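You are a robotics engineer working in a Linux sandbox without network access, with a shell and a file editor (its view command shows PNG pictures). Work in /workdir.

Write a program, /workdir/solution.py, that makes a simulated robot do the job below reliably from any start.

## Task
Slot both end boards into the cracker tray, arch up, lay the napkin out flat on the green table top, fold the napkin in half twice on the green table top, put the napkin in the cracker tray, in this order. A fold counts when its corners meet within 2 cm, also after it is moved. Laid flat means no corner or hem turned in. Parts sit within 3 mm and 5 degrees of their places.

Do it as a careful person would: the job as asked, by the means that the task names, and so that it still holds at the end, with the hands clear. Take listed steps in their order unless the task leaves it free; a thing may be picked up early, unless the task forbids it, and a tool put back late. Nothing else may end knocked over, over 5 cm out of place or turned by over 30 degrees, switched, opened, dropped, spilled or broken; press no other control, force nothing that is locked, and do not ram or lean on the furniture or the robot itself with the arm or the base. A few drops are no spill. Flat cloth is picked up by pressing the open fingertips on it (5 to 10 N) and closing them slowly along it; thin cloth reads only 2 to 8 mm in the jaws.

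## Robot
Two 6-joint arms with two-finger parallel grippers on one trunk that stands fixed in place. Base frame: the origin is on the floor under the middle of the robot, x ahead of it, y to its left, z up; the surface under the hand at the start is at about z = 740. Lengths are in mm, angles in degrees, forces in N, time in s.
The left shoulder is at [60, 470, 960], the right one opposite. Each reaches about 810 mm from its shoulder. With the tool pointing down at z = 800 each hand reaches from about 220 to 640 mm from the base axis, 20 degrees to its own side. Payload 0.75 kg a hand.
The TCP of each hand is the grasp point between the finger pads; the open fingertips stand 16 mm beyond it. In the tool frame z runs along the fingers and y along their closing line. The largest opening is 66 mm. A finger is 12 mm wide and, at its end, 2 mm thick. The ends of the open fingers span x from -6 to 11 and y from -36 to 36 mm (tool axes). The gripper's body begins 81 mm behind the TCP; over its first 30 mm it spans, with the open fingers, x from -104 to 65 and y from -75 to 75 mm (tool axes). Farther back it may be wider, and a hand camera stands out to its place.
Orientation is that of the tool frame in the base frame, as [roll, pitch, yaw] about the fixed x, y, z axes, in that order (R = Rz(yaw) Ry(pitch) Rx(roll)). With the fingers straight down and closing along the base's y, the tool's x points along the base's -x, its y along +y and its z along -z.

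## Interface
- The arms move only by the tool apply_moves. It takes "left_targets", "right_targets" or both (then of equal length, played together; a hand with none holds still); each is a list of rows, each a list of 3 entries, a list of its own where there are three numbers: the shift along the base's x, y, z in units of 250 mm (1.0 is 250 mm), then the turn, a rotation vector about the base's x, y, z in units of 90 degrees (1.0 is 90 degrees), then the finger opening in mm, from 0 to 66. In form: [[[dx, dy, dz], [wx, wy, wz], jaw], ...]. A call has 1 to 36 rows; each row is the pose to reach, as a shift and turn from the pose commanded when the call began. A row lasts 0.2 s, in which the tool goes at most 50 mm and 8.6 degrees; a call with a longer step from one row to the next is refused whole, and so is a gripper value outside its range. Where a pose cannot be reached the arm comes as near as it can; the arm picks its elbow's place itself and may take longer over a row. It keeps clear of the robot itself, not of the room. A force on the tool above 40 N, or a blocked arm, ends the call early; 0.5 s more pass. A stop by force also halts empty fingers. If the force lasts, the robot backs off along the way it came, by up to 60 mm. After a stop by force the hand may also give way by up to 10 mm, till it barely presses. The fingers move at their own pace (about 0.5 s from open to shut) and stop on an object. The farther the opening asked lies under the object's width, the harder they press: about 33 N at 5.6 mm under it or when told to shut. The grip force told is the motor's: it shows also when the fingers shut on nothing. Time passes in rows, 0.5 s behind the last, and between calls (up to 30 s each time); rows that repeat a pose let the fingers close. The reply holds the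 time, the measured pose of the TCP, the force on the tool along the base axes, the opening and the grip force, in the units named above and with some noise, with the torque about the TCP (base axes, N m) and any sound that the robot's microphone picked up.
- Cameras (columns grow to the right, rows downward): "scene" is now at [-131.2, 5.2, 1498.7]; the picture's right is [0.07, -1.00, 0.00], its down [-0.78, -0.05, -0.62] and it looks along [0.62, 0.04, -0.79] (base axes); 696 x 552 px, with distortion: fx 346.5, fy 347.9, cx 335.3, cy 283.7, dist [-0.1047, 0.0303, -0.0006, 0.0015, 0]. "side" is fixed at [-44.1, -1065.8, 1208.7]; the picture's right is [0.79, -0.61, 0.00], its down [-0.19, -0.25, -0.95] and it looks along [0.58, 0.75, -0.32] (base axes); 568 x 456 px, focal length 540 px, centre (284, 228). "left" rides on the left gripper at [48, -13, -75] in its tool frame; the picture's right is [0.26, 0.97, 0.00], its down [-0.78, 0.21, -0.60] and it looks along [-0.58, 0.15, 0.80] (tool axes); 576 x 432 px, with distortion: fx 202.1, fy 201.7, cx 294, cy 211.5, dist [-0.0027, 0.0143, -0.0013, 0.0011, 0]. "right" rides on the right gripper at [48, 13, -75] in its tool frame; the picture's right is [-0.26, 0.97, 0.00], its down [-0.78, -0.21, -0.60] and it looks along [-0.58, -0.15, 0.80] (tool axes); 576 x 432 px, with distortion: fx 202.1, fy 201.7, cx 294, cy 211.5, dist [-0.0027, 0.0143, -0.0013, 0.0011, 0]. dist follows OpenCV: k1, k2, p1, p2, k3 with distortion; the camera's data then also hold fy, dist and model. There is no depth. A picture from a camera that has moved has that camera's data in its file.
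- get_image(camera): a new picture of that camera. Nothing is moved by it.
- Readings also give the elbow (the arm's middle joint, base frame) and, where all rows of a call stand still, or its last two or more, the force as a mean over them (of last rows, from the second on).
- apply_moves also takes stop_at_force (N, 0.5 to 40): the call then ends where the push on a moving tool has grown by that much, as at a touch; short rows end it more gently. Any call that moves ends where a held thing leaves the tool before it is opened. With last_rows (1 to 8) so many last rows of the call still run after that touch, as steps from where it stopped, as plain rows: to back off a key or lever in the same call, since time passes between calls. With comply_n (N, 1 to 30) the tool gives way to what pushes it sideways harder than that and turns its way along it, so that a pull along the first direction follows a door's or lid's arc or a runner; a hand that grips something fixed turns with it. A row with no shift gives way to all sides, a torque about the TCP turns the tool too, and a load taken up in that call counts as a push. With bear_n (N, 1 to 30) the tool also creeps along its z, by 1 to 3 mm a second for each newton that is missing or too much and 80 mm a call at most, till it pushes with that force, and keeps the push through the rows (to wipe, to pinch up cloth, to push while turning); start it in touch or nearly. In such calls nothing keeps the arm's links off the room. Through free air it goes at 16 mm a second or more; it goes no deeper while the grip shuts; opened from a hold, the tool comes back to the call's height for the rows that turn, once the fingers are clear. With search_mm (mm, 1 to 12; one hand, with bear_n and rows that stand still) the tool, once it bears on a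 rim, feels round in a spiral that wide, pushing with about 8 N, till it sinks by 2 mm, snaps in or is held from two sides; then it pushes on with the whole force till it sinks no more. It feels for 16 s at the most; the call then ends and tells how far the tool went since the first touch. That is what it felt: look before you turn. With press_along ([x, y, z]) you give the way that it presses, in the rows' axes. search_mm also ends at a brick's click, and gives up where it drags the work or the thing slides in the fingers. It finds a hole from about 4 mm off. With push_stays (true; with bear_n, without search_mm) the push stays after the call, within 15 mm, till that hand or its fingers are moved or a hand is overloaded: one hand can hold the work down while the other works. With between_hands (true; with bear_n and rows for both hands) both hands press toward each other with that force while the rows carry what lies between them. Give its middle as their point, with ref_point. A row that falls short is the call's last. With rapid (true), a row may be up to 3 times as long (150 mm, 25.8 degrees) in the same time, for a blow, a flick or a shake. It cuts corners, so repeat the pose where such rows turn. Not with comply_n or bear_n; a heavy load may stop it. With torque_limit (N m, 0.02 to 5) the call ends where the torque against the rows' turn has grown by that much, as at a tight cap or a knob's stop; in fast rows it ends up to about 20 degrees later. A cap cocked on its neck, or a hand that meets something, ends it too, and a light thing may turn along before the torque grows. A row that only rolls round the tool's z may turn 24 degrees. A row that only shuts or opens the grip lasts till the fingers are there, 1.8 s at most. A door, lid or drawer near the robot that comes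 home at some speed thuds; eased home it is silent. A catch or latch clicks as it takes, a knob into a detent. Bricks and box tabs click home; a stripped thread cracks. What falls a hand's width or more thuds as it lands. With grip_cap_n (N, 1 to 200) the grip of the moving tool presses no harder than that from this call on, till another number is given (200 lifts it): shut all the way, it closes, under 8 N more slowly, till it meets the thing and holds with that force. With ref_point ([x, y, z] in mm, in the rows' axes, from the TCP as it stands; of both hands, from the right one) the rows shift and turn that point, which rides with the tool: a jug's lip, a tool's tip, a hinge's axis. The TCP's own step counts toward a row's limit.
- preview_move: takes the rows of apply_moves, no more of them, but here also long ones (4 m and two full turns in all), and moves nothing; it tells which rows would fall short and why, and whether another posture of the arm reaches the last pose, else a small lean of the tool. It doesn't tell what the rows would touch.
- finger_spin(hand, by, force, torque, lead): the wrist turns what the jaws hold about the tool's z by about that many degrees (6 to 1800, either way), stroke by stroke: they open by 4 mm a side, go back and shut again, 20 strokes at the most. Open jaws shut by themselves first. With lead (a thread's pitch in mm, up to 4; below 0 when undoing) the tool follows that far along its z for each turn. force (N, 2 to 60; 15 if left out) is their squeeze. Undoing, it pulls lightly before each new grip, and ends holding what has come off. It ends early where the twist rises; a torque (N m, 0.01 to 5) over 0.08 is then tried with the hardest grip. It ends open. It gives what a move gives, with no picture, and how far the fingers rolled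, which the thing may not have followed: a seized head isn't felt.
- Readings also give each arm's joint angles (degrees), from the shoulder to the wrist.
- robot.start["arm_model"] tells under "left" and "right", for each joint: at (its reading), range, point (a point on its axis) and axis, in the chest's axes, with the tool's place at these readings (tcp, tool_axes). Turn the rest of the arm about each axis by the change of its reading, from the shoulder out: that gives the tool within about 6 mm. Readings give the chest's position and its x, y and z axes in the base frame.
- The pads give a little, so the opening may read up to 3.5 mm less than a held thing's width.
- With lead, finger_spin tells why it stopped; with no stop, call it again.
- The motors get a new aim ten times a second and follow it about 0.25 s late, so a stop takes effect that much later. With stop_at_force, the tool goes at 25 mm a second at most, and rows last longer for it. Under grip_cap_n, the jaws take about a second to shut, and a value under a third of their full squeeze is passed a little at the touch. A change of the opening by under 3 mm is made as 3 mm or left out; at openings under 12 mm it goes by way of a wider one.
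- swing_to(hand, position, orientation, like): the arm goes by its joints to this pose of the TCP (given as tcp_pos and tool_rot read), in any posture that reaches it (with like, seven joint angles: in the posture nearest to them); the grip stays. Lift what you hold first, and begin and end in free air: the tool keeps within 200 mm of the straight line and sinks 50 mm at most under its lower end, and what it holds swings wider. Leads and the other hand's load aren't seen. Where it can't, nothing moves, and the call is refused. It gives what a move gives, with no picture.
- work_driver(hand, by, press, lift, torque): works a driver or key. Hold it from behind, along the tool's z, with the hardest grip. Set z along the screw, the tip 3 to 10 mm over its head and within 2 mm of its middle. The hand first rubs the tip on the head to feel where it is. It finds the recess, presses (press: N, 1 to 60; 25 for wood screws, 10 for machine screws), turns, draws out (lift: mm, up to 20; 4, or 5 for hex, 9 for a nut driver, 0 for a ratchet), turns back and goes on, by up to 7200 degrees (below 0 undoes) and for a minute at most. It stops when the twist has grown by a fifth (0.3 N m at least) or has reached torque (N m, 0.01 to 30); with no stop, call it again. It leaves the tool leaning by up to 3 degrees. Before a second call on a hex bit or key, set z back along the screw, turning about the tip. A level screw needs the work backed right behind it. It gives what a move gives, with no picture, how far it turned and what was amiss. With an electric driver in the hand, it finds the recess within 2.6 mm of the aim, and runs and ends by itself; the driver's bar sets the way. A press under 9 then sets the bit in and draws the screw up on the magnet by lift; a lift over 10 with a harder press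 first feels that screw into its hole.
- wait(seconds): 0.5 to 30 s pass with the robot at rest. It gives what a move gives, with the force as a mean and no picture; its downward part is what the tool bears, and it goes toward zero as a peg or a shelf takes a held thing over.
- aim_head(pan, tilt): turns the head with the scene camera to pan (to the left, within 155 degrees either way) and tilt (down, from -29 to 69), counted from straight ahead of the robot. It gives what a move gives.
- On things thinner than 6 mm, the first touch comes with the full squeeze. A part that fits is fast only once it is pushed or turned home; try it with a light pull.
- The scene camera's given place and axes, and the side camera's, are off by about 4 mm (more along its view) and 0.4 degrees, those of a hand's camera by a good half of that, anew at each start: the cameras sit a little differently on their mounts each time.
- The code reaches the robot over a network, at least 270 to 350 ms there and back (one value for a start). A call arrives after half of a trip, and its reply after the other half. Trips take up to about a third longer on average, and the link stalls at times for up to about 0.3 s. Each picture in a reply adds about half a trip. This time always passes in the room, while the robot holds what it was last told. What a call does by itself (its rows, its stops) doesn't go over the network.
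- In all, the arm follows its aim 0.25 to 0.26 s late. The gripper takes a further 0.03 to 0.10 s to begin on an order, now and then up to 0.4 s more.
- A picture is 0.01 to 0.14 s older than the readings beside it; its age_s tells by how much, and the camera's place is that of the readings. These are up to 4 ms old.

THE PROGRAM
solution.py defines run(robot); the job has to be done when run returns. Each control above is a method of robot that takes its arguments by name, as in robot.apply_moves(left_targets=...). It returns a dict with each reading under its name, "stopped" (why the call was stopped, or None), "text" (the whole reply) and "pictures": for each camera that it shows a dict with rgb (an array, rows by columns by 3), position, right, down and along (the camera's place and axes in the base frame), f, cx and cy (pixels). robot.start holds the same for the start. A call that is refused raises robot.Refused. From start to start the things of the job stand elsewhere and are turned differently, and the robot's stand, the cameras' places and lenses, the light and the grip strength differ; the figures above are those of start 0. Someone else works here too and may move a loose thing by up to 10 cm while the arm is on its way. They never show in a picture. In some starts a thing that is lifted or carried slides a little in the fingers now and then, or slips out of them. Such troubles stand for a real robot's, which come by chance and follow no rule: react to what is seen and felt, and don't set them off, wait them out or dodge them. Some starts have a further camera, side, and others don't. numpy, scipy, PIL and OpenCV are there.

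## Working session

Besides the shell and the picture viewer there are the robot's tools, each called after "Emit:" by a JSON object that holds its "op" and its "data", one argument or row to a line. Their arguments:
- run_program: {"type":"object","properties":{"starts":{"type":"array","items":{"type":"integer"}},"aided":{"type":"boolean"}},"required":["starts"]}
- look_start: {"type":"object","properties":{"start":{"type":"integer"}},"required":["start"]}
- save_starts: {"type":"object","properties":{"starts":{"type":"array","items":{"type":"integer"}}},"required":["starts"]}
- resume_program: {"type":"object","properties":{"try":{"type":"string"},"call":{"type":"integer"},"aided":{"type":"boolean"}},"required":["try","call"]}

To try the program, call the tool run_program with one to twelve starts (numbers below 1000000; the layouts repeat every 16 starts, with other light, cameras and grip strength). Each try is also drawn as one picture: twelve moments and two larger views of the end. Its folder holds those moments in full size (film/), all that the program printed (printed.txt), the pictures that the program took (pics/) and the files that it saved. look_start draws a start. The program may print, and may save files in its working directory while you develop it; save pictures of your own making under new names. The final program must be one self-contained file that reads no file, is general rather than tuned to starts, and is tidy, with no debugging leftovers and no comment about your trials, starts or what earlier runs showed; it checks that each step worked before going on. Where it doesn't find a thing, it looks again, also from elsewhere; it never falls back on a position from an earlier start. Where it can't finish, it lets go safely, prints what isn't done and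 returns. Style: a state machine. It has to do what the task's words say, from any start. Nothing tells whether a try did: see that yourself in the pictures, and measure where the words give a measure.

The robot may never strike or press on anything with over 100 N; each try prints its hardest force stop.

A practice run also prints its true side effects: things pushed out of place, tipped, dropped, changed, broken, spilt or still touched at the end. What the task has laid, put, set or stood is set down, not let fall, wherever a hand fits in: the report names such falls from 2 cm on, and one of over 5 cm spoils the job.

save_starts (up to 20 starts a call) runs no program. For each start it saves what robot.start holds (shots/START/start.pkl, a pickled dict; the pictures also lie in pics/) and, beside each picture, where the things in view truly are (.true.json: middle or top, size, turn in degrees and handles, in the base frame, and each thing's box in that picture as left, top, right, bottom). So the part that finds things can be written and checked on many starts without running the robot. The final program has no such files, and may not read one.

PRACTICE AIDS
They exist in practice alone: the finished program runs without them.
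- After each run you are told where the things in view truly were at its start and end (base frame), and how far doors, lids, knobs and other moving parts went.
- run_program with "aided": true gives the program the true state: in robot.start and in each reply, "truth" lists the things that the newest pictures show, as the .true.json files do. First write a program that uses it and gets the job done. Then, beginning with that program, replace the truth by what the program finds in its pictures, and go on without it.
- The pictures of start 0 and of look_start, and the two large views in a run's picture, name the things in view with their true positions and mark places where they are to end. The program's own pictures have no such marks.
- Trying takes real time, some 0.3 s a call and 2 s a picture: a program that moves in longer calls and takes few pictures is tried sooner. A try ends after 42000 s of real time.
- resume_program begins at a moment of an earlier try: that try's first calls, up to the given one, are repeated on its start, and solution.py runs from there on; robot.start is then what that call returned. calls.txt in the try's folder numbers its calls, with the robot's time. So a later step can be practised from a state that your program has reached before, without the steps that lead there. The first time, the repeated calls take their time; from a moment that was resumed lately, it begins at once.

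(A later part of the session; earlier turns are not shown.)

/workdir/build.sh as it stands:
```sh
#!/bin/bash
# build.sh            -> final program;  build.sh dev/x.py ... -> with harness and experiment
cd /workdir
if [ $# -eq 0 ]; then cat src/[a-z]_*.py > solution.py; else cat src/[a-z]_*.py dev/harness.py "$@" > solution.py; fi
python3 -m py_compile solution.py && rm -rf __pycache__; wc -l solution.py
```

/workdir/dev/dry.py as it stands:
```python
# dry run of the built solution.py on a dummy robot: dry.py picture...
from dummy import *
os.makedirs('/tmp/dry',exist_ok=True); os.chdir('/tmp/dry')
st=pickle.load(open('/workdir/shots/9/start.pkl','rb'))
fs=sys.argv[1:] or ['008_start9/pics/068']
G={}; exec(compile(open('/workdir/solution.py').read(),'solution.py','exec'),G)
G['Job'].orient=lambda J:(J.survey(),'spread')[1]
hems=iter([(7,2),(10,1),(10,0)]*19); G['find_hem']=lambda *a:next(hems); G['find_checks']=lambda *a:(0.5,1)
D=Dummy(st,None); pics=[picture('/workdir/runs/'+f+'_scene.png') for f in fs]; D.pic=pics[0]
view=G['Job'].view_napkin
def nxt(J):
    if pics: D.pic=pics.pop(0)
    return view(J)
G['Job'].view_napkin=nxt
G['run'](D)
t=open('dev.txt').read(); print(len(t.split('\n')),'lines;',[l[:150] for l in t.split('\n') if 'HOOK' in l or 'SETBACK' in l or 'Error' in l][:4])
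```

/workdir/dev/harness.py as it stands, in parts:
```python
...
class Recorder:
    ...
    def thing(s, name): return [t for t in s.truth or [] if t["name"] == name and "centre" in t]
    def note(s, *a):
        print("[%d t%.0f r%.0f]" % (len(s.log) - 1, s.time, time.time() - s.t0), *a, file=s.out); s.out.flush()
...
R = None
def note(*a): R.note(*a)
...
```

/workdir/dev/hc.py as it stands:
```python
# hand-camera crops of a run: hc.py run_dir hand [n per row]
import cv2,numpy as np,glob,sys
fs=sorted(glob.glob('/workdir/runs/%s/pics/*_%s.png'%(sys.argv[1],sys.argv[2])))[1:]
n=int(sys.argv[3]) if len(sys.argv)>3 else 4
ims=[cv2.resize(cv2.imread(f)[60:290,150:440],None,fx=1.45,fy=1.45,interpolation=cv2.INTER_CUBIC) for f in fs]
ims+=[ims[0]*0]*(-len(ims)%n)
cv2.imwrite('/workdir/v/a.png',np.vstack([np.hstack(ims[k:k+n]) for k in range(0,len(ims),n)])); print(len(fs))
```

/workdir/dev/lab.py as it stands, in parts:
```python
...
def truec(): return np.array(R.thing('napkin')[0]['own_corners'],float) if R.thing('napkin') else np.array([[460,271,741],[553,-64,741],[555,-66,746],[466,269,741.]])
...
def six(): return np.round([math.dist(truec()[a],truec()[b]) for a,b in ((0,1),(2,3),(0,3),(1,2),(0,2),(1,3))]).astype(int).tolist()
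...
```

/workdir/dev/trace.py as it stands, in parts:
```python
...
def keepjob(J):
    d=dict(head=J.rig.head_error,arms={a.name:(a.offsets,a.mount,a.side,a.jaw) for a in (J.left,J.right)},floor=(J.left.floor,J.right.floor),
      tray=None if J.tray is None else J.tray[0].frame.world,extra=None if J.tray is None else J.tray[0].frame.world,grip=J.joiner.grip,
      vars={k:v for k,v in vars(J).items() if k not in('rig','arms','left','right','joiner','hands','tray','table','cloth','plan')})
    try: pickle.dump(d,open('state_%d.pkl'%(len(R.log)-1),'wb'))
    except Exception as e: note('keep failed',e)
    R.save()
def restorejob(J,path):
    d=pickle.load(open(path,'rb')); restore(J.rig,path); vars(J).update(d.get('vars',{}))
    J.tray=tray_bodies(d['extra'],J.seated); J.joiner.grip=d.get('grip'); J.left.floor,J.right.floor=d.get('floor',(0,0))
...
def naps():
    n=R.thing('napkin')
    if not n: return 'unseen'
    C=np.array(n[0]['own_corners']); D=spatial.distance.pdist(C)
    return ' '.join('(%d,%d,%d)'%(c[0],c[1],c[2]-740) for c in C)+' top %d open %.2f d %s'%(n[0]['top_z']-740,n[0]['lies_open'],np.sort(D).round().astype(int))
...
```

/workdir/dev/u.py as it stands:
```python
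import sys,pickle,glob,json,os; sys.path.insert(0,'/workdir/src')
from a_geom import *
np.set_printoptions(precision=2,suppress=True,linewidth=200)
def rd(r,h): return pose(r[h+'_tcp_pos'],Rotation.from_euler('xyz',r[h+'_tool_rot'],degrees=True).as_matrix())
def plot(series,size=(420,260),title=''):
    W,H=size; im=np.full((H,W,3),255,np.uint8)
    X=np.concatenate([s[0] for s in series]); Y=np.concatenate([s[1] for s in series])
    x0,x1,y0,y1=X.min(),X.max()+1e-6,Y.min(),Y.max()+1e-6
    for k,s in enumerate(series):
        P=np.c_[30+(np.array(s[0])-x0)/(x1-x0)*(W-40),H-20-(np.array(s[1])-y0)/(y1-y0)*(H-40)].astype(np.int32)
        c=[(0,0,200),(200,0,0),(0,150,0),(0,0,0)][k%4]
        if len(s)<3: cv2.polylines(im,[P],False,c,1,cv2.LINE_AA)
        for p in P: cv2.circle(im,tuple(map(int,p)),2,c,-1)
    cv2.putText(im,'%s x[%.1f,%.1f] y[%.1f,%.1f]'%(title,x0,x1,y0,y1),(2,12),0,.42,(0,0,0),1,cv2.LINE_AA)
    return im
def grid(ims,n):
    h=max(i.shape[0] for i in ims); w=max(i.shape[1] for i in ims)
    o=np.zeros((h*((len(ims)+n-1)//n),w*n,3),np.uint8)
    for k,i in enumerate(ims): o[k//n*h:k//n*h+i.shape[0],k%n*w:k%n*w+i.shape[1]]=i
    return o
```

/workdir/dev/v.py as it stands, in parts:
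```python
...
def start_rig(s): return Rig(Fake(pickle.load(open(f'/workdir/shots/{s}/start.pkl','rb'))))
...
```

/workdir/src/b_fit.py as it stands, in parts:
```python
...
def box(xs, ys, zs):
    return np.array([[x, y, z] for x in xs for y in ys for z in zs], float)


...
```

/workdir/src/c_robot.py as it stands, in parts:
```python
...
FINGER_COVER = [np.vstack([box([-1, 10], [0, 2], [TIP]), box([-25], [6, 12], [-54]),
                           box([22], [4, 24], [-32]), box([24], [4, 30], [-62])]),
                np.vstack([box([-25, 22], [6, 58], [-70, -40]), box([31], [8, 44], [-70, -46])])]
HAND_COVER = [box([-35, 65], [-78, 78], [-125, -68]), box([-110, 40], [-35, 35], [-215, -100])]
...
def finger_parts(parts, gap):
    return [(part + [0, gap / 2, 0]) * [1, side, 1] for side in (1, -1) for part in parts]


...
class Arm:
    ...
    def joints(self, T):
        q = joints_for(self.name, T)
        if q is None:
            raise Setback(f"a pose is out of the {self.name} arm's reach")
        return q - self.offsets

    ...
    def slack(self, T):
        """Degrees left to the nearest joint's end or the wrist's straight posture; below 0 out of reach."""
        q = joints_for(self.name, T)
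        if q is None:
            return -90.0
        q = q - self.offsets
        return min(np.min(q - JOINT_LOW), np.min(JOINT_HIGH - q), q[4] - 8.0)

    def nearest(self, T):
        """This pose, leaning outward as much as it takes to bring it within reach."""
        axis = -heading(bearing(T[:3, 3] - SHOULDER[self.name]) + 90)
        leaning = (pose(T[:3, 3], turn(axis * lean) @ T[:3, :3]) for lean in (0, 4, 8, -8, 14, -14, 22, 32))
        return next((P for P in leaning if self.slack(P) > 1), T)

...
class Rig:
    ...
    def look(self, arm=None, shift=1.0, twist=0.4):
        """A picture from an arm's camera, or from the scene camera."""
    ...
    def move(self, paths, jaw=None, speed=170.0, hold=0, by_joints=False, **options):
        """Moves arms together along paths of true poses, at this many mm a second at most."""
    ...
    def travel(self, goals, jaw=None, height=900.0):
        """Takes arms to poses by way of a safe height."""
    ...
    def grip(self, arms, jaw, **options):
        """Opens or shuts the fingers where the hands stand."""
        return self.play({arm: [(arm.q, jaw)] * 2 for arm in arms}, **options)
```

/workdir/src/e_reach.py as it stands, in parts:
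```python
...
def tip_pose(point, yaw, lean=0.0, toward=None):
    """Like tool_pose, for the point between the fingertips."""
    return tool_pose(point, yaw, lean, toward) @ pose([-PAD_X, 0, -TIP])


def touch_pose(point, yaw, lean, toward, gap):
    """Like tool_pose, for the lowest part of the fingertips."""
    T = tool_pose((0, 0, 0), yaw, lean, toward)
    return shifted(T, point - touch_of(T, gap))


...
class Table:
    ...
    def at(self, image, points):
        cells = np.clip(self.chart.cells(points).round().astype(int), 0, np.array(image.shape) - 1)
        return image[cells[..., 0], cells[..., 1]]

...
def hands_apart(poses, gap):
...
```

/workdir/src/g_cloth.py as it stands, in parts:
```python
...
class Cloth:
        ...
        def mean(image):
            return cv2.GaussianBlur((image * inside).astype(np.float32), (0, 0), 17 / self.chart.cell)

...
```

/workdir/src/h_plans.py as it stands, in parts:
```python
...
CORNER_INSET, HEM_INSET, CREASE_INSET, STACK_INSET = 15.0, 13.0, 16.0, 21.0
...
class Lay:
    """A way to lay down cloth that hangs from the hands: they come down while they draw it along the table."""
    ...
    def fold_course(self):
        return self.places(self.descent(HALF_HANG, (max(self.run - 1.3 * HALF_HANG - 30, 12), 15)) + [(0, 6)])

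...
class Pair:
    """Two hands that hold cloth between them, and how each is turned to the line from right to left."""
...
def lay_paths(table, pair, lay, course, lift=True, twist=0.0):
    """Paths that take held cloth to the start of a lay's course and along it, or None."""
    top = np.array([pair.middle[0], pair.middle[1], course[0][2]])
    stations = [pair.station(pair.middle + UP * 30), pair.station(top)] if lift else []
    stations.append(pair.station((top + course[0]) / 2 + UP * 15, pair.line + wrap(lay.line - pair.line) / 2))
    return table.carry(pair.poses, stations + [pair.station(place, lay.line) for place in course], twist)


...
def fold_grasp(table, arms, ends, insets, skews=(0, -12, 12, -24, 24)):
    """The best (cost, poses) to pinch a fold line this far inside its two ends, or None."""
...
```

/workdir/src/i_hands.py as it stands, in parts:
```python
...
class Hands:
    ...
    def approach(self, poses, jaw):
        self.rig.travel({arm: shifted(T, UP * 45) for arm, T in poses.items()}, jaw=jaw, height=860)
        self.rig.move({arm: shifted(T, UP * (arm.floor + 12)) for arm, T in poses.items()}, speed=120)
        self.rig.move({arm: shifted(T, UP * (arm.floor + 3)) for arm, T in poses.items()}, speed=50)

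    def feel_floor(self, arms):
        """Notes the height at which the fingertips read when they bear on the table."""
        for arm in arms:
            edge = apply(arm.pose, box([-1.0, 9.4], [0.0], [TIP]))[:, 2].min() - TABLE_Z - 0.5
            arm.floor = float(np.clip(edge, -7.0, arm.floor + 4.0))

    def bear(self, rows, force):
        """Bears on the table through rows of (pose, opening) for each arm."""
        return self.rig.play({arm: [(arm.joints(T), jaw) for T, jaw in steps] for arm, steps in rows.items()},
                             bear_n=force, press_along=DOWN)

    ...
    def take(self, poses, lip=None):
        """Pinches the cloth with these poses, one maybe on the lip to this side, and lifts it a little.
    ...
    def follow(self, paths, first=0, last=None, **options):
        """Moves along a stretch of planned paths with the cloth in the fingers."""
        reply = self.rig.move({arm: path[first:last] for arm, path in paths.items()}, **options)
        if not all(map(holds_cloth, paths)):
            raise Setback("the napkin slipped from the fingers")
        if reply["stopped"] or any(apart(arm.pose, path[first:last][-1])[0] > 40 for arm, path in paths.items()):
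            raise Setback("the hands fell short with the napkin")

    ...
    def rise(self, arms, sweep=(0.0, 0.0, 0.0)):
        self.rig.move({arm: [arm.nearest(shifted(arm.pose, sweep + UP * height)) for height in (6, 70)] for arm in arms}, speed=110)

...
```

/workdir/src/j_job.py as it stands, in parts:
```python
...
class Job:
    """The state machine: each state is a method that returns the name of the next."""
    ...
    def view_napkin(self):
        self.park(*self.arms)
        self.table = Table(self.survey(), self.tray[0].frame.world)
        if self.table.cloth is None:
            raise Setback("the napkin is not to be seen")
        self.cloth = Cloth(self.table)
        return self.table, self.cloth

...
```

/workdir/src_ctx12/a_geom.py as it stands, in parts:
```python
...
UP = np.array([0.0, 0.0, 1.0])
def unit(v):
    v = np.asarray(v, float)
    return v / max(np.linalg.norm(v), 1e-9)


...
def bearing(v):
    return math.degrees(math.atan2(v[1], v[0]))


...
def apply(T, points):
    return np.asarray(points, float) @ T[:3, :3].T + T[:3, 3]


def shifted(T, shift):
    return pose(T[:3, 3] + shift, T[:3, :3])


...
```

```bash
cd /workdir/dev
cat > t53.py <<'E'
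from v import *
np.set_printoptions(precision=1,suppress=True,linewidth=200)
g=start_rig(0); L,Rt=g.left,g.right
def dense(P,n=260):
    h=spatial.ConvexHull(P,qhull_options='QJ'); r=np.random.default_rng(0); out=[P]
    for s in h.simplices:
        A=np.linalg.norm(np.cross(P[s[1]]-P[s[0]],P[s[2]]-P[s[0]]))/2
        out.append(r.dirichlet([.5,.5,.5],int(A/40)+2)@P[s])
    return np.vstack(out)
cache={}
def shape(gap):
    if gap not in cache: cache[gap]=np.vstack([dense(p) for p in HAND_COVER+finger_parts(FINGER_COVER,gap)+[box([40,72],[-25,25],[-110,-68])]])
    return cache[gap]
def clear(A,ga,B,gb):
    a,b=apply(A,shape(ga)),apply(B,shape(gb)); d,i=spatial.cKDTree(a).query(b); k=d.argmin()
    return round(d[k]),round(math.dist(apply(A,[0,0,-200]),apply(B,[0,0,-200]))),round(a[:,2].min()-740),round(b[:,2].min()-740),shape(ga)[i[k]].round(),shape(gb)[k].round()
D1=np.array([272,-10,740.]); u=np.array([0,1.,0]); v=np.cross(UP,u); at=lambda a,w,z=0:D1+a*u-w*v+UP*z
def aimed(point,yaw,du,dv):
    d=u*math.tan(math.radians(du))+v*math.tan(math.radians(dv)); return tip_pose(point,yaw,math.degrees(math.atan(np.linalg.norm(d))),bearing(d))
yl,yr=bearing(-u),bearing(v)
W=lambda a,w,z=2,lean=42,yaw=0:touch_pose(at(a,w,z),yr+yaw,lean,bearing(u)+yaw,60)
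def show(tag,A,ga,B,gb): print(tag,'slack %.0f %.0f'%(L.slack(A),Rt.slack(B)),'j6 %.0f %.0f'%(L.joints(A)[5] if L.slack(A)>-80 else 0,Rt.joints(B)[5] if Rt.slack(B)>-80 else 0),*clear(A,ga,B,gb),hands_apart([A,B],30))
if __name__=='__main__':
  for lean in (42,47):
    print('lean',lean)
    for du in (-25,-35):
        show('entry %d'%du,aimed(at(14,152,8),yl,du,0),2,W(-10,58,3,lean),60)
    for k in ((36,122,85),(45,135,65),(30,135,70),(55,125,75)):
        for du,dv in ((-35,0),(-45,0),(-40,10)):
            A=aimed(at(*k),yl,du,dv); show('in %s %d %d'%(k,du,dv),A,2,W(32,58,2,lean),60)
E
python3 t53.py
```

```text
lean 42
entry -25 slack 20 18 j6 -118 -20 2 258 6 2 [  58.   78. -102.] [-10.  78. -68.] False
entry -35 slack 21 18 j6 -97 -20 2 288 5 2 [ 54.  76. -68.] [-14.  61. -40.] False
in (36, 122, 85) -35 0 slack 29 17 j6 -102 -8 0 272 82 1 [ 22.  25. -32.] [-35.  71. -71.] False
in (36, 122, 85) -45 0 slack 27 17 j6 -77 -8 2 293 81 1 [ 29.  44. -45.] [-16.  88. -70.] False
in (36, 122, 85) -40 10 slack 33 17 j6 -94 -8 1 288 81 1 [ 21.  52. -40.] [-16.  88. -70.] False
in (45, 135, 65) -35 0 slack 28 17 j6 -97 -8 1 278 62 1 [ 10.  57. -40.] [-14.  75. -40.] False
in (45, 135, 65) -45 0 slack 28 17 j6 -73 -8 3 302 61 1 [ 27.  51. -51.] [-25.  88. -47.] False
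in (45, 135, 65) -40 10 slack 30 17 j6 -91 -8 2 297 61 1 [ 14.  59. -46.] [-25.  87. -44.] False
in (30, 135, 70) -35 0 slack 29 17 j6 -101 -8 1 265 67 1 [ 24.  45. -42.] [-28.  67. -68.] False
in (30, 135, 70) -45 0 slack 28 17 j6 -77 -8 0 288 66 1 [  5.  59. -50.] [-14.  80. -40.] False
in (30, 135, 70) -40 10 slack 29 17 j6 -94 -8 1 284 66 1 [ -4.  59. -50.] [-22.  88. -40.] False
in (55, 125, 75) -35 0 slack 28 17 j6 -96 -8 2 288 72 1 [ 10.  57. -40.] [ -5.  88. -40.] False
in (55, 125, 75) -45 0 slack 28 17 j6 -72 -8 4 310 71 1 [ 22.  54. -40.] [ -7.  88. -43.] False
in (55, 125, 75) -40 10 slack 33 17 j6 -90 -8 8 305 71 1 [ 21.  52. -40.] [-18.  88. -49.] False
lean 47
entry -25 slack 20 21 j6 -118 -36 2 273 6 -1 [  65.   64. -106.] [-25.  88. -64.] False
entry -35 slack 21 21 j6 -97 -36 2 303 5 -1 [ 65.  70. -68.] [-19.  66. -40.] False
in (36, 122, 85) -35 0 slack 29 19 j6 -102 -25 1 289 82 -2 [ 25.  42. -42.] [-19.  88. -66.] False
in (36, 122, 85) -45 0 slack 27 19 j6 -77 -25 3 310 81 -2 [ 15.  42. -40.] [-18.  88. -49.] False
in (36, 122, 85) -40 10 slack 33 19 j6 -94 -25 7 305 81 -2 [ 24.  44. -41.] [-25.  88. -64.] False
in (45, 135, 65) -35 0 slack 28 19 j6 -97 -25 3 295 62 -2 [ 24.  56. -49.] [-18.  88. -49.] False
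in (45, 135, 65) -45 0 slack 28 19 j6 -73 -25 2 318 61 -2 [ 29.  47. -45.] [-25.  88. -40.] False
in (45, 135, 65) -40 10 slack 30 19 j6 -91 -25 2 313 61 -2 [ 22.  59. -40.] [-22.  88. -40.] False
in (30, 135, 70) -35 0 slack 29 19 j6 -101 -25 1 282 67 -2 [  3.  59. -45.] [-14.  80. -40.] False
in (30, 135, 70) -45 0 slack 28 19 j6 -77 -25 1 304 66 -2 [ 14.  59. -46.] [-14.  80. -40.] False
in (30, 135, 70) -40 10 slack 29 19 j6 -94 -25 2 300 66 -2 [  5.  59. -44.] [-22.  88. -40.] False
in (55, 125, 75) -35 0 slack 28 19 j6 -96 -25 5 305 72 -2 [ 22.  36. -40.] [-25.  88. -43.] False
in (55, 125, 75) -45 0 slack 28 19 j6 -72 -25 11 327 71 -2 [ 22.  59. -40.] [ -5.  88. -40.] False
in (55, 125, 75) -40 10 slack 33 19 j6 -90 -25 12 322 71 -2 [ 21.  52. -40.] [-19.  88. -40.] False
```

```bash
cd /workdir/dev; cat > t54.py <<'E'
from t53 import *
G=54
W=lambda a,w,z=2,lean=42,yaw=0:touch_pose(at(a,w,z),yr+yaw,lean,bearing(u)+yaw,G)
for yaw in (0,-20):
  print('right yaw',yaw)
  for spin in (0,45,90):
    for du,dv in ((-35,0),(-35,15),(-25,20)):
        out=[]
        for k,r in (((14,152,8),(-10,50)),((25,142,45),(-10,50)),((36,125,80),(30,50)),((36,125,80),(24,22))):
            A=aimed(at(*k),yl-spin,du,dv); B=W(*r,2,42,yaw); c=clear(A,2,B,G); out.append('%3d (%2d low %d)'%(c[0],L.slack(A),c[2]))
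        print(spin,du,dv,*out,'| R slack %d minx %d'%(Rt.slack(B),apply(B,shape(G))[apply(B,shape(G))[:,2]<835,0].min()))
E
python3 t54.py
```

```text
right yaw 0
0 -35 0   1 (21 low 5)  11 (27 low 42)   2 (28 low 77)   9 (28 low 77) | R slack 13 minx 226
0 -35 15  13 (14 low 4)  22 (21 low 41)   7 (28 low 76)  26 (28 low 76) | R slack 13 minx 226
0 -25 20  19 ( 7 low 5)  21 (15 low 42)   9 (22 low 77)  31 (22 low 77) | R slack 13 minx 226
45 -35 0  17 (20 low 5)  17 (27 low 42)   6 (29 low 77)  27 (29 low 77) | R slack 13 minx 226
45 -35 15  32 (13 low 4)  34 (20 low 41)  17 (28 low 76)  40 (28 low 76) | R slack 13 minx 226
45 -25 20  26 ( 6 low 5)  31 (14 low 42)  17 (22 low 77)  36 (22 low 77) | R slack 13 minx 226
90 -35 0   3 (20 low 6)  11 (27 low 43)   9 (29 low 78)  21 (29 low 78) | R slack 13 minx 226
90 -35 15  27 (13 low 5)  29 (20 low 42)  26 (27 low 77)  39 (27 low 77) | R slack 13 minx 226
90 -25 20  22 ( 5 low 5)  28 (13 low 42)  15 (21 low 77)  26 (21 low 77) | R slack 13 minx 226
right yaw -20
0 -35 0   1 (21 low 5)  13 (27 low 42)   3 (28 low 77)  12 (28 low 77) | R slack -1 minx 191
0 -35 15   5 (14 low 4)  24 (21 low 41)  12 (28 low 76)  28 (28 low 76) | R slack -1 minx 191
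0 -25 20  15 ( 7 low 5)  17 (15 low 42)  13 (22 low 77)  33 (22 low 77) | R slack -1 minx 191
45 -35 0  14 (20 low 5)  22 (27 low 42)   5 (29 low 77)  27 (29 low 77) | R slack -1 minx 191
45 -35 15  26 (13 low 4)  37 (20 low 41)  14 (28 low 76)  39 (28 low 76) | R slack -1 minx 191
45 -25 20  26 ( 6 low 5)  35 (14 low 42)  20 (22 low 77)  42 (22 low 77) | R slack -1 minx 191
90 -35 0   1 (20 low 6)  16 (27 low 43)  14 (29 low 78)  31 (29 low 78) | R slack -1 minx 191
90 -35 15  21 (13 low 5)  33 (20 low 42)  25 (27 low 77)  50 (27 low 77) | R slack -1 minx 191
90 -25 20  25 ( 5 low 5)  33 (13 low 42)  29 (21 low 77)  53 (21 low 77) | R slack -1 minx 191
```

```bash
cd /workdir/dev; cat > t55.py <<'E'
from t53 import *
def S(a,z,ru,rv,lu,lv,spin,ease=10,side=0): return aimed(at(a,150-ease+side,z),yl-spin,lu,lv),aimed(at(a,22+side,z),yr,ru,rv)
for s in ((20,90,35,0,-35,10,80),(-30,130,30,-5,-38,5,90),(-80,165,25,-10,-42,0,90),(-55,160,15,-10,-40,0,100,16),(-30,150,10,-10,-38,0,110,18),(-25,112,8,-10,-38,0,135,14),(35,55,3,-10,-36,5,170,8),(76,10,0,-5,-36,5,180,2)):
    A,B=S(*s); print(s,'slack %d %d'%(L.slack(A),Rt.slack(B)),L.joints(A).round(),clear(A,2,B,2)[:4])
E
python3 t55.py
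```

```text
(20, 90, 35, 0, -35, 10, 80) slack 27 19 [-41.  42.  75. -41.  53. -28.] (18, 288, 87, 88)
(-30, 130, 30, -5, -38, 5, 90) slack 27 21 [-46.  43.  67. -38.  51. -26.] (21, 283, 128, 128)
(-80, 165, 25, -10, -42, 0, 90) slack 25 26 [-49.  45.  57. -35.  49. -33.] (24, 282, 163, 163)
(-55, 160, 15, -10, -40, 0, 100, 16) slack 29 38 [-49.  41.  65. -35.  48. -21.] (12, 247, 157, 158)
(-30, 150, 10, -10, -38, 0, 110, 18) slack 32 45 [-47.  38.  72. -35.  46.  -8.] (1, 227, 147, 148)
(-25, 112, 8, -10, -38, 0, 135, 14) slack 29 43 [-47.  41.  74. -39.  43.  22.] (1, 223, 108, 111)
(35, 55, 3, -10, -36, 5, 170, 8) slack 28 25 [-41.  42.  83. -46.  43.  70.] (2, 219, 51, 54)
(76, 10, 0, -5, -36, 5, 180, 2) slack 25 8 [-37.  44.  90. -53.  40.  94.] (1, 203, 6, 9)
```

```bash
cd /workdir/dev; cat > t55.py <<'E'
from t53 import *
import itertools
sm=shape(2)[::4]
def cl(A,B):
    return spatial.cKDTree(apply(A,sm)).query(apply(B,sm),distance_upper_bound=60)[0].min()
for a,z,ru0,spin,ease in ((-80,165,25,90,10),(-30,150,10,90,18),(-30,150,10,135,18),(-25,112,5,135,14),(35,55,0,170,8),(76,10,0,180,2),(76,10,0,135,2)):
    Ls=[(abs(lu+25)/20+abs(lv)/15,lu,lv,A) for lu in range(-50,-9,8) for lv in range(-10,31,8) for A in [aimed(at(a,150-ease,z),yl-spin,lu,lv)] if L.slack(A)>6 and apply(A,sm)[:,2].min()>743]
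    Rs=[(abs(ru-ru0)/12+abs(rv)/15,ru,rv,B) for ru in range(-10,41,8) for rv in range(-32,1,8) for B in [aimed(at(a,22,z),yr,ru,rv)] if Rt.slack(B)>6]
    n=0; print(a,z,spin)
    for l,r in sorted(itertools.product(Ls,Rs),key=lambda p:p[0][0]+p[1][0])[:400]:
        c=cl(l[3],r[3])
        if c>18:
            print('    L',l[1:3],'R',r[1:3],'clear %d'%c,'slack %d %d'%(L.slack(l[3]),Rt.slack(r[3])),hands_apart([l[3],r[3]],2)); n+=1
            if n>1: break
E
time python3 t55.py
```

```text
-80 165 90
    L (-34, -2) R (30, -8) clear 18 slack 21 23 False
    L (-42, 6) R (30, 0) clear 26 slack 21 31 False
-30 150 90
    L (-50, -2) R (14, -8) clear 19 slack 29 41 False
    L (-50, 6) R (14, -8) clear 18 slack 32 41 False
-30 150 135
    L (-26, -2) R (14, -32) clear 20 slack 28 34 False
    L (-34, 6) R (14, -24) clear 21 slack 27 34 False
-25 112 135
    L (-26, -2) R (6, -32) clear 19 slack 26 40 False
    L (-34, 6) R (6, -24) clear 20 slack 25 40 False
35 55 170
    L (-42, -2) R (6, -16) clear 18 slack 25 28 False
    L (-50, -2) R (-2, -16) clear 18 slack 28 23 False
76 10 180
    L (-34, 6) R (6, -16) clear 20 slack 25 16 False
    L (-42, 6) R (-2, -16) clear 21 slack 25 10 False
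76 10 135
    L (-26, -2) R (-2, -32) clear 20 slack 26 11 False
    L (-42, -2) R (-2, -24) clear 18 slack 25 11 False
real	0m2.071s
user	0m2.217s
sys	0m0.049s
```

```bash
cd /workdir; cat > dev/e38.py <<'E'
def cs(): return ' '.join('(%d,%d,%d)'%(c[0],c[1],c[2]-740) for c in truec())
def say(tag,J,*looks):
    line='%s %s g%.1f/%.1f'%(tag,cs(),J.left.gap,J.right.gap); print(line); note(line,st(J.arms))
    for a in looks: J.rig.look(a)
def fold1(J):
    H=J.hands; c=J.cloth.corners; m=(c+np.roll(c,-1,axis=0))/2
    poses=min(filter(None,[fold_grasp(J.table,J.arms,e,(HEM_INSET,HEM_INSET)) for e in (m[[0,2]],m[[1,3]])]),key=lambda g:g[0])[1]
    lay=Lay((450,165),90,-1,225); paths=lay_paths(J.table,Pair(poses,ease=0.0),lay,lay.fold_course())
    H.take(poses); H.follow(paths,0,-4,speed=130,hold=3); H.follow(paths,-4,None,speed=110); J.k1=J.right.tip; H.rig.grip(J.arms,24); H.rise(J.arms)
    say('fold1',J,J.right); print(naps()[-48:-28],J.k1); J.view_napkin(); keepjob(J)
DRY=[0]
def pairs():
    C=truec() if R.thing('napkin') else np.array([[293,-8,741],[293,338-DRY[0],741],[294,338-DRY[0],742],[293,-9,742.]]); o=np.argsort(C[:,1]); D1,D2=C[o[:2]].mean(0),C[o[2:]].mean(0); D1[2]=D2[2]=740; return D1,D2
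def aimed(arm,point,yaw,du,dv,u,v):
    """fingers pointing du degrees toward u and dv toward v"""
    d=u*math.tan(math.radians(du))+v*math.tan(math.radians(dv)); T=tip_pose(point+UP*arm.floor,yaw,math.degrees(math.atan(np.linalg.norm(d))),bearing(d))
    if arm.slack(T)<2: note('NEAR LIMIT',arm.name,point,du,dv,arm.slack(T))
    return arm.nearest(T)
def corners(J):
    H,rig,L,Rt=J.hands,J.rig,J.left,J.right; D1,D2=pairs(); u=unit(D2-D1); v=np.cross(UP,u); at=lambda a,w,z=0:D1+a*u-w*v+UP*z
    yl,yr=bearing(-u),bearing(v); G=54; wk=-(J.k1-D1)@v; print('wk %.0f'%wk); wk=np.clip(wk,145,165)
    K=touch_pose(at(12,wk),yl,24,bearing(-u),46)
    W=lambda a,w,z=2:touch_pose(at(a,w,z+Rt.floor),yr,42,bearing(u),G)
    H.approach({L:K},46); H.bear({L:[(L.pose,46)]*3},3); H.feel_floor([L]); say('astride',J,L)
    rig.move({L:shifted(L.pose,UP*5)},speed=40,hold=1); rig.grip([L],0); say('K shut',J,L)
    rig.move({L:aimed(L,at(16,wk-3,20),yl-55,-36,14,u,v)},speed=70)
    rig.travel({Rt:W(-35,40,45)},jaw=G,height=860); rig.move({Rt:[W(-16,48,12),W(-10,50,3)]},speed=70); say('ready',J,Rt)
    rig.move({L:[aimed(L,at(24,wk-10,45),yl-70,-36,15,u,v),aimed(L,at(36,wk-28,80),yl-85,-36,15,u,v)]},speed=70,hold=1); say('peeled',J,Rt,None)
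    rig.move({Rt:W(30,50)},speed=40,hold=1); say('in',J,Rt)
    rig.move({Rt:W(24,22)},speed=40,hold=1); say('traced',J,Rt)
    rig.move({Rt:shifted(Rt.pose,UP*1)},jaw=0,hold=3); say('D shut',J,Rt)
    keepjob(J); return u,v,D1
def over(J,u,v,D1):
    H,rig,L,Rt=J.hands,J.rig,J.left,J.right; yl,yr=bearing(-u),bearing(v); at=lambda a,w,z=0:D1+a*u-w*v+UP*z
    def S(a,z,ru,rv,lu,lv,spin,ease=10,side=0): return aimed(L,at(a,152-ease+side,z),yl-spin,lu,lv,u,v),aimed(Rt,at(a,22+side,z),yr,ru,rv,u,v)
    def go(*ss,**k): rig.move({L:[s[0] for s in ss],Rt:[s[1] for s in ss]},**k)
    def far(): return (pairs()[1]-D1)@u,-(pairs()[1]-D1)@v
    go(S(20,90,35,-8,-38,12,88),S(-40,160,30,-12,-40,8,90),S(-80,225,28,-12,-42,6,90),speed=100,hold=1); say('dragged',J,None); DRY[0]=250
    end,side=far()
    go(S(end-173,150,14,-22,-40,6,110,16),speed=80,hold=2); say('upright',J,None,Rt,L)
    end,side=far()
    go(S(end-110,120,8,-26,-38,6,140,14,side),S(end-55,60,4,-20,-40,6,170,8,side),speed=80,hold=1); say('short',J,None,Rt,L)
    C=truec(); P=C[np.argsort(C[:,2])[:2]].mean(0) if R.thing('napkin') else at(end,side); end,side=(P-D1)@u,-(P-D1)@v
    l,r=S(end-22,8,2,-18,-40,8,180,2,side); go((shifted(l,u*10),r),speed=60,hold=1); say('down',J,Rt,L)
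    rig.grip([L,Rt],30); say('open',J,Rt)
    rig.move({L:[shifted(L.pose,-v*16+UP*5),shifted(L.pose,-v*16+UP*70)],Rt:[Rt.nearest(shifted(Rt.pose,u*32+UP*2)),Rt.nearest(shifted(Rt.pose,u*32+UP*70))]},speed=70); say('off',J,Rt,L)
    J.view_napkin(); print(six(),naps()[-48:]); keepjob(J)
def experiment(R):
    J=Job(R); restorejob(J,'/workdir/runs/026_start0/state_59.pkl'); J.view_napkin(); fold1(J); over(J,*corners(J))
E
./build.sh dev/trace.py dev/lab.py dev/e38.py; cd dev; python3 dry.py 026_start0/pics/078 040_start0/pics/097 040_start0/pics/097 | tail -5; grep -v "VIEW\|cloth" /tmp/dry/dev.txt | cut -c1-40,100-230 | tail -40; rm -rf /tmp/tick_*
```

```text
2471 solution.py
open (460,271,1) (553,-64,1) (555,-66,6) (466,269,1) g30.0/30.0
off (460,271,1) (553,-64,1) (555,-66,6) (466,269,1) g30.0/30.0
[348, 347, 6, 6, 350, 344] unseen
calls 56 sim 82 real 3
26 lines; []
[2 t4 r1] take l [449. 207.] yaw 90 lean
[7 t15 r1] pinch l tip [449. 207. 745.]  0. 0.] gap 2.0 fl 4.5 unseen
[8 t16 r1] follow l tip [443. 208. 755.]. 0. 0.] gap 2.0 fl 4.5 unseen
[9 t21 r1] follow l tip [225. 323. 909.]. 0.] gap 2.0 fl 4.5 unseen
[10 t24 r1] follow l tip [450. 323. 748.0. 0.] gap 2.0 fl 4.5 unseen
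[12 t27 r1] fold1 (460,271,1) (553,-64,1 F [0. 0. 0.] gap 24.0 fl 4.1 r tip [450.   7. 818.] F [0. 0. 0.] gap 24.0 fl 4.5
[19 t42 r2] astride (460,271,1) (553,-64.] F [0. 0. 0.] gap 46.0 fl 6.2 r tip [ 266. -520. 1064.] F [0. 0. 0.] gap 24.0 fl 4.5
[22 t44 r2] K shut (460,271,1) (553,-64, F [0. 0. 0.] gap 2.0 fl 6.2 r tip [ 266. -520. 1064.] F [0. 0. 0.] gap 24.0 fl 4.5
[26 t54 r2] ready (460,271,1) (553,-64,1F [0. 0. 0.] gap 2.0 fl 6.2 r tip [343.   2. 766.] F [0. 0. 0.] gap 54.0 fl 4.5
[28 t56 r2] peeled (460,271,1) (553,-64, F [0. 0. 0.] gap 2.0 fl 6.2 r tip [343.   2. 766.] F [0. 0. 0.] gap 54.0 fl 4.5
[31 t58 r2] in (460,271,1) (553,-64,1) (0. 0. 0.] gap 2.0 fl 6.2 r tip [343.  42. 765.] F [0. 0. 0.] gap 54.0 fl 4.5
[33 t60 r2] traced (460,271,1) (553,-64, F [0. 0. 0.] gap 2.0 fl 6.2 r tip [315.  35. 764.] F [0. 0. 0.] gap 54.0 fl 4.5
[35 t61 r2] D shut (460,271,1) (553,-64,F [0. 0. 0.] gap 2.0 fl 6.2 r tip [315.  35. 766.] F [0. 0. 0.] gap 2.0 fl 4.5
[37 t65 r2] dragged (460,271,1) (553,-64 F [0. 0. 0.] gap 2.0 fl 6.2 r tip [315. -88. 970.] F [0. 0. 0.] gap 2.0 fl 4.5
[39 t67 r2] upright (460,271,1) (553,-64 F [0. 0. 0.] gap 2.0 fl 6.2 r tip [315. -85. 894.] F [0. 0. 0.] gap 2.0 fl 4.5
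[43 t70 r2] short (460,271,1) (553,-64,1 [0. 0. 0.] gap 2.0 fl 6.2 r tip [315.  33. 805.] F [0. 0. 0.] gap 2.0 fl 4.5
[47 t72 r2] down (460,271,1) (553,-64,1)[0. 0. 0.] gap 2.0 fl 6.2 r tip [315.  66. 753.] F [0. 0. 0.] gap 2.0 fl 4.5
[50 t74 r2] open (460,271,1) (553,-64,1)F [0. 0. 0.] gap 30.0 fl 6.2 r tip [315.  66. 753.] F [0. 0. 0.] gap 30.0 fl 4.5
[52 t76 r2] off (460,271,1) (553,-64,1)  [0. 0. 0.] gap 30.0 fl 6.2 r tip [316.  98. 823.] F [0. 0. 0.] gap 30.0 fl 4.5
```

Emit:
{"op": "resume_program", "data": {
  "try": "026_start0",
  "call": 59,
  "aided": true
}}

```text
start 0: the program ran to its end; ended at 267 s after 55 calls; force stops 0; side effects: none; picture: runs/056_start0/film.png
truly, at the start (base frame, mm): cracker tray middle [418.0, -350.0, 761.0], turned -8.0 degrees; end board middle [612.0, -293.0, 775.0], turned -100.0 degrees; end board middle [655.0, -301.0, 775.0], turned -100.0 degrees; napkin middle [425.0, 376.0, 759.0], its own corners [[376.0, 390.0, 740.0], [350.0, 308.0, 741.0], [526.0, 376.0, 741.0], [437.0, 501.0, 741.0]], 28% lying open; green table top top [595.0, 40.0, 740.0], turned -90.0 degrees; cracker tray top [418.0, -350.0, 748.0], turned -8.0 degrees; pineapple pulp bundle middle [365.0, -740.0, 763.0], turned -90.0 degrees; small saucer middle [365.0, -740.0, 748.0], turned -90.0 degrees; juice glass middle [345.0, -855.0, 765.0], turned -90.0 degrees; wooden piston middle [400.0, -635.0, 763.0], turned -90.0 degrees; perforated sleeve middle [535.0, -665.0, 775.0], turned -90.0 degrees; juice pan middle [519.0, -815.0, 753.0], turned -90.0 degrees; press frame middle [472.0, -1040.0, 858.0], turned -90.0 degrees
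truly, at the end (base frame, mm): cracker tray middle [418.0, -350.0, 761.0], turned -8.0 degrees; end board middle [612.0, -293.0, 775.0], turned -100.0 degrees; end board middle [655.0, -301.0, 775.0], turned -100.0 degrees; napkin middle [507.0, -21.0, 750.0], its own corners [[402.0, 69.0, 741.0], [553.0, -45.0, 744.0], [491.0, -70.0, 795.0], [401.0, 67.0, 741.0]], 26% lying open; green table top top [595.0, 40.0, 740.0], turned -90.0 degrees; cracker tray top [418.0, -350.0, 748.0], turned -8.0 degrees; wooden piston middle [400.0, -635.0, 763.0], turned -90.0 degrees; pineapple pulp bundle middle [365.0, -740.0, 763.0], turned -90.0 degrees; small saucer middle [365.0, -740.0, 748.0], turned -90.0 degrees; perforated sleeve middle [535.0, -665.0, 775.0], turned -90.0 degrees; juice glass middle [345.0, -855.0, 765.0], turned -90.0 degrees
fold1 (295,335,2) (297,-11,1) (300,-13,1) (296,333,1) g23.8/23.9
,1) top 12 open 0.52 [452.7   4.7 749.7]
wk 154
astride (295,334,2) (298,-12,1) (301,-14,1) (296,333,1) g45.8/23.9
K shut (298,328,2) (297,-17,2) (299,-18,1) (298,328,1) g1.7/23.9
ready (297,323,2) (331,-21,2) (320,-21,1) (297,322,1) g1.7/54.0
peeled (302,311,2) (358,-22,3) (329,-22,1) (302,310,1) g1.7/54.0
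in (302,311,2) (365,7,5) (339,21,13) (302,310,1) g1.7/54.0
traced (302,311,2) (364,-2,3) (334,3,12) (302,310,1) g1.7/54.0
D shut (302,311,2) (364,-2,3) (334,3,12) (302,310,1) g1.7/0.0
dragged (392,61,2) (441,-34,87) (412,-180,110) (393,60,1) g1.7/0.0
upright (392,61,2) (473,-59,21) (416,-192,30) (393,60,1) g1.7/0.0
short (392,61,2) (551,-45,7) (524,-135,24) (393,60,1) g1.7/0.0
down (392,61,2) (551,-44,4) (489,-73,54) (393,60,1) g1.7/0.0
open (400,68,1) (553,-45,4) (491,-70,55) (399,66,1) g29.6/30.0
off (402,69,1) (553,-45,4) (491,-70,55) (401,67,1) g29.8/30.0
[189, 173, 2, 84, 174, 189] ,1) top 55 open 0.26 d [  2  84 173 174 189 189]
calls 55 sim 266 real 1044
```

```bash
cd /workdir; ls runs/056_start0/pics | grep png | tr '\n' ' '; echo; grep -v "cloth" runs/056_start0/dev.txt | sed 's/([0-9,-]*) //g' | cut -c1-200 | tail -24; python3 dev/hc.py 056_start0 right 4; cp v/a.png v/r.png; python3 dev/hc.py 056_start0 left 4
```

```text
082_scene.png 083_scene.png 097_right.png 099_scene.png 104_left.png 108_left.png 113_right.png 115_right.png 116_scene.png 118_right.png 120_right.png 122_right.png 124_scene.png 126_scene.png 127_right.png 128_left.png 130_scene.png 131_right.png 132_left.png 134_right.png 135_left.png 137_right.png 139_right.png 140_left.png 143_scene.png 
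[1 t161 r5] take l [449. 207.] yaw 90 lean 0 r [ 452. -109.] yaw -90 lean 0
[6 t180 r181] pinch l tip [457. 205. 742.] F [-6.  3. 13.] gap 1.7 fl 1.5 r tip [ 459. -108.  742.] F [-3. -3. 14.] gap 2.9 fl 1.9 top 18 open 0.89 d [301 306 348 348 459 465]
[7 t181 r209] follow l tip [456. 205. 758.] F [ 1. -0. -3.] gap 1.7 fl 1.5 r tip [ 461. -107.  761.] F [-0. -0. -4.] gap 1.9 fl 1.9 top 36 open 0.89 d [302 306 348 348 459 466]
[8 t186 r272] follow l tip [223. 321. 906.] F [ 3. -3.  0.] gap 1.7 fl 1.5 r tip [223.   7. 909.] F [-4. -7. -1.] gap 1.9 fl 1.9 top 183 open 0.10 d [  3   9 341 343 343 345]
[9 t190 r330] follow l tip [449. 324. 750.] F [-5.  1.  2.] gap 1.7 fl 1.5 r tip [453.   5. 750.] F [1. 1. 2.] gap 2.1 fl 1.9 top 34 open 0.48 d [  2   4 345 347 347 349]
[11 t193 r382] fold1 g23.8/23.9 l tip [452. 323. 821.] F [-1. -0. -3.] gap 23.8 fl 1.5 r tip [452.   5. 821.] F [-1. -0. -3.] gap 23.9 fl 1.9
[14 t199 r409] VIEW top 12 open 0.52 d [  2   4 344 346 346 348]
[18 t210 r467] astride g45.8/23.9 l tip [455.  -7. 746.] F [-6.  6.  7.] gap 45.8 fl 3.2 r tip [ 263. -520. 1060.] F [ 1.  1. -2.] gap 23.9 fl 1.9
[21 t214 r524] K shut g1.7/23.9 l tip [451.  -9. 747.] F [ 4. -5. -0.] gap 1.7 fl 3.2 r tip [ 262. -520. 1061.] F [-0.  1. -2.] gap 23.9 fl 1.9
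[25 t225 r669] ready g1.7/54.0 l tip [448.   7. 758.] F [-4.  3.  2.] gap 1.7 fl 3.2 r tip [348.  -1. 763.] F [-2. -3.  3.] gap 54.0 fl 1.9
[27 t228 r705] peeled g1.7/54.0 l tip [427.  26. 821.] F [ 7. -5. -3.] gap 1.7 fl 3.2 r tip [348.  -1. 763.] F [-1. -3.  2.] gap 54.0 fl 1.9
[30 t231 r742] in g1.7/54.0 l tip [426.  26. 821.] F [ 5. -4. -2.] gap 1.7 fl 3.2 r tip [348.  38. 765.] F [-3. -5.  2.] gap 54.0 fl 1.9
[32 t234 r772] traced g1.7/54.0 l tip [426.  26. 821.] F [ 6. -4. -2.] gap 1.7 fl 3.2 r tip [323.  32. 762.] F [ 5.  4. -3.] gap 54.0 fl 1.9
[34 t236 r794] D shut g1.7/0.0 l tip [426.  26. 822.] F [ 6. -4. -2.] gap 1.7 fl 3.2 r tip [320.  33. 762.] F [ 3.  4. -4.] gap 0.0 fl 1.9
[36 t240 r844] dragged g1.7/0.0 l tip [440. -90. 968.] F [-8.  8. -2.] gap 1.7 fl 3.2 r tip [321. -93. 965.] F [-1. -1. -4.] gap 0.0 fl 1.9
[38 t243 r871] upright g1.7/0.0 l tip [ 437. -112.  895.] F [-4.  4.  1.] gap 1.7 fl 3.2 r tip [ 321. -112.  894.] F [ 1. -0.  1.] gap 0.0 fl 1.9
[41 t243 r888] NEAR LIMIT left [531.4 -48.3 860. ] -38 6 -90.0
[42 t249 r932] short g1.7/0.0 l tip [534.   5. 804.] F [-10.   6.   1.] gap 1.7 fl 3.2 r tip [414.   3. 803.] F [-5. -7.  2.] gap 0.0 fl 1.9
[45 t249 r947] NEAR LIMIT left [542.7  39.8 748. ] -40 8 1.6779331363101306
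[46 t253 r972] down g1.7/0.0 l tip [544.  50. 748.] F [-0. -1.  2.] gap 1.7 fl 3.2 r tip [415.  39. 748.] F [ -5. -11.   2.] gap 0.0 fl 1.9
[49 t256 r1004] open g29.6/30.0 l tip [543.  51. 748.] F [-9.  5.  5.] gap 29.6 fl 3.2 r tip [415.  39. 749.] F [-1.  0.  0.] gap 30.0 fl 1.9
[51 t259 r1026]   text: left hand out of reach, approached as far as the arm can: row 3 (row 3: joint 2 at its end (1 is at the shoulder); short by 4.0 mm and 0.0 degrees)
[51 t259 r1026] off g29.8/30.0 l tip [555.  49. 755.] F [-10.   6.   3.] gap 29.8 fl 3.2 r tip [416.  73. 751.] F [ -5. -11.   2.] gap 30.0 fl 1.9
[55 t266 r1044] VIEW top 55 open 0.26 d [  2  84 173 174 189 189]
10
5
```

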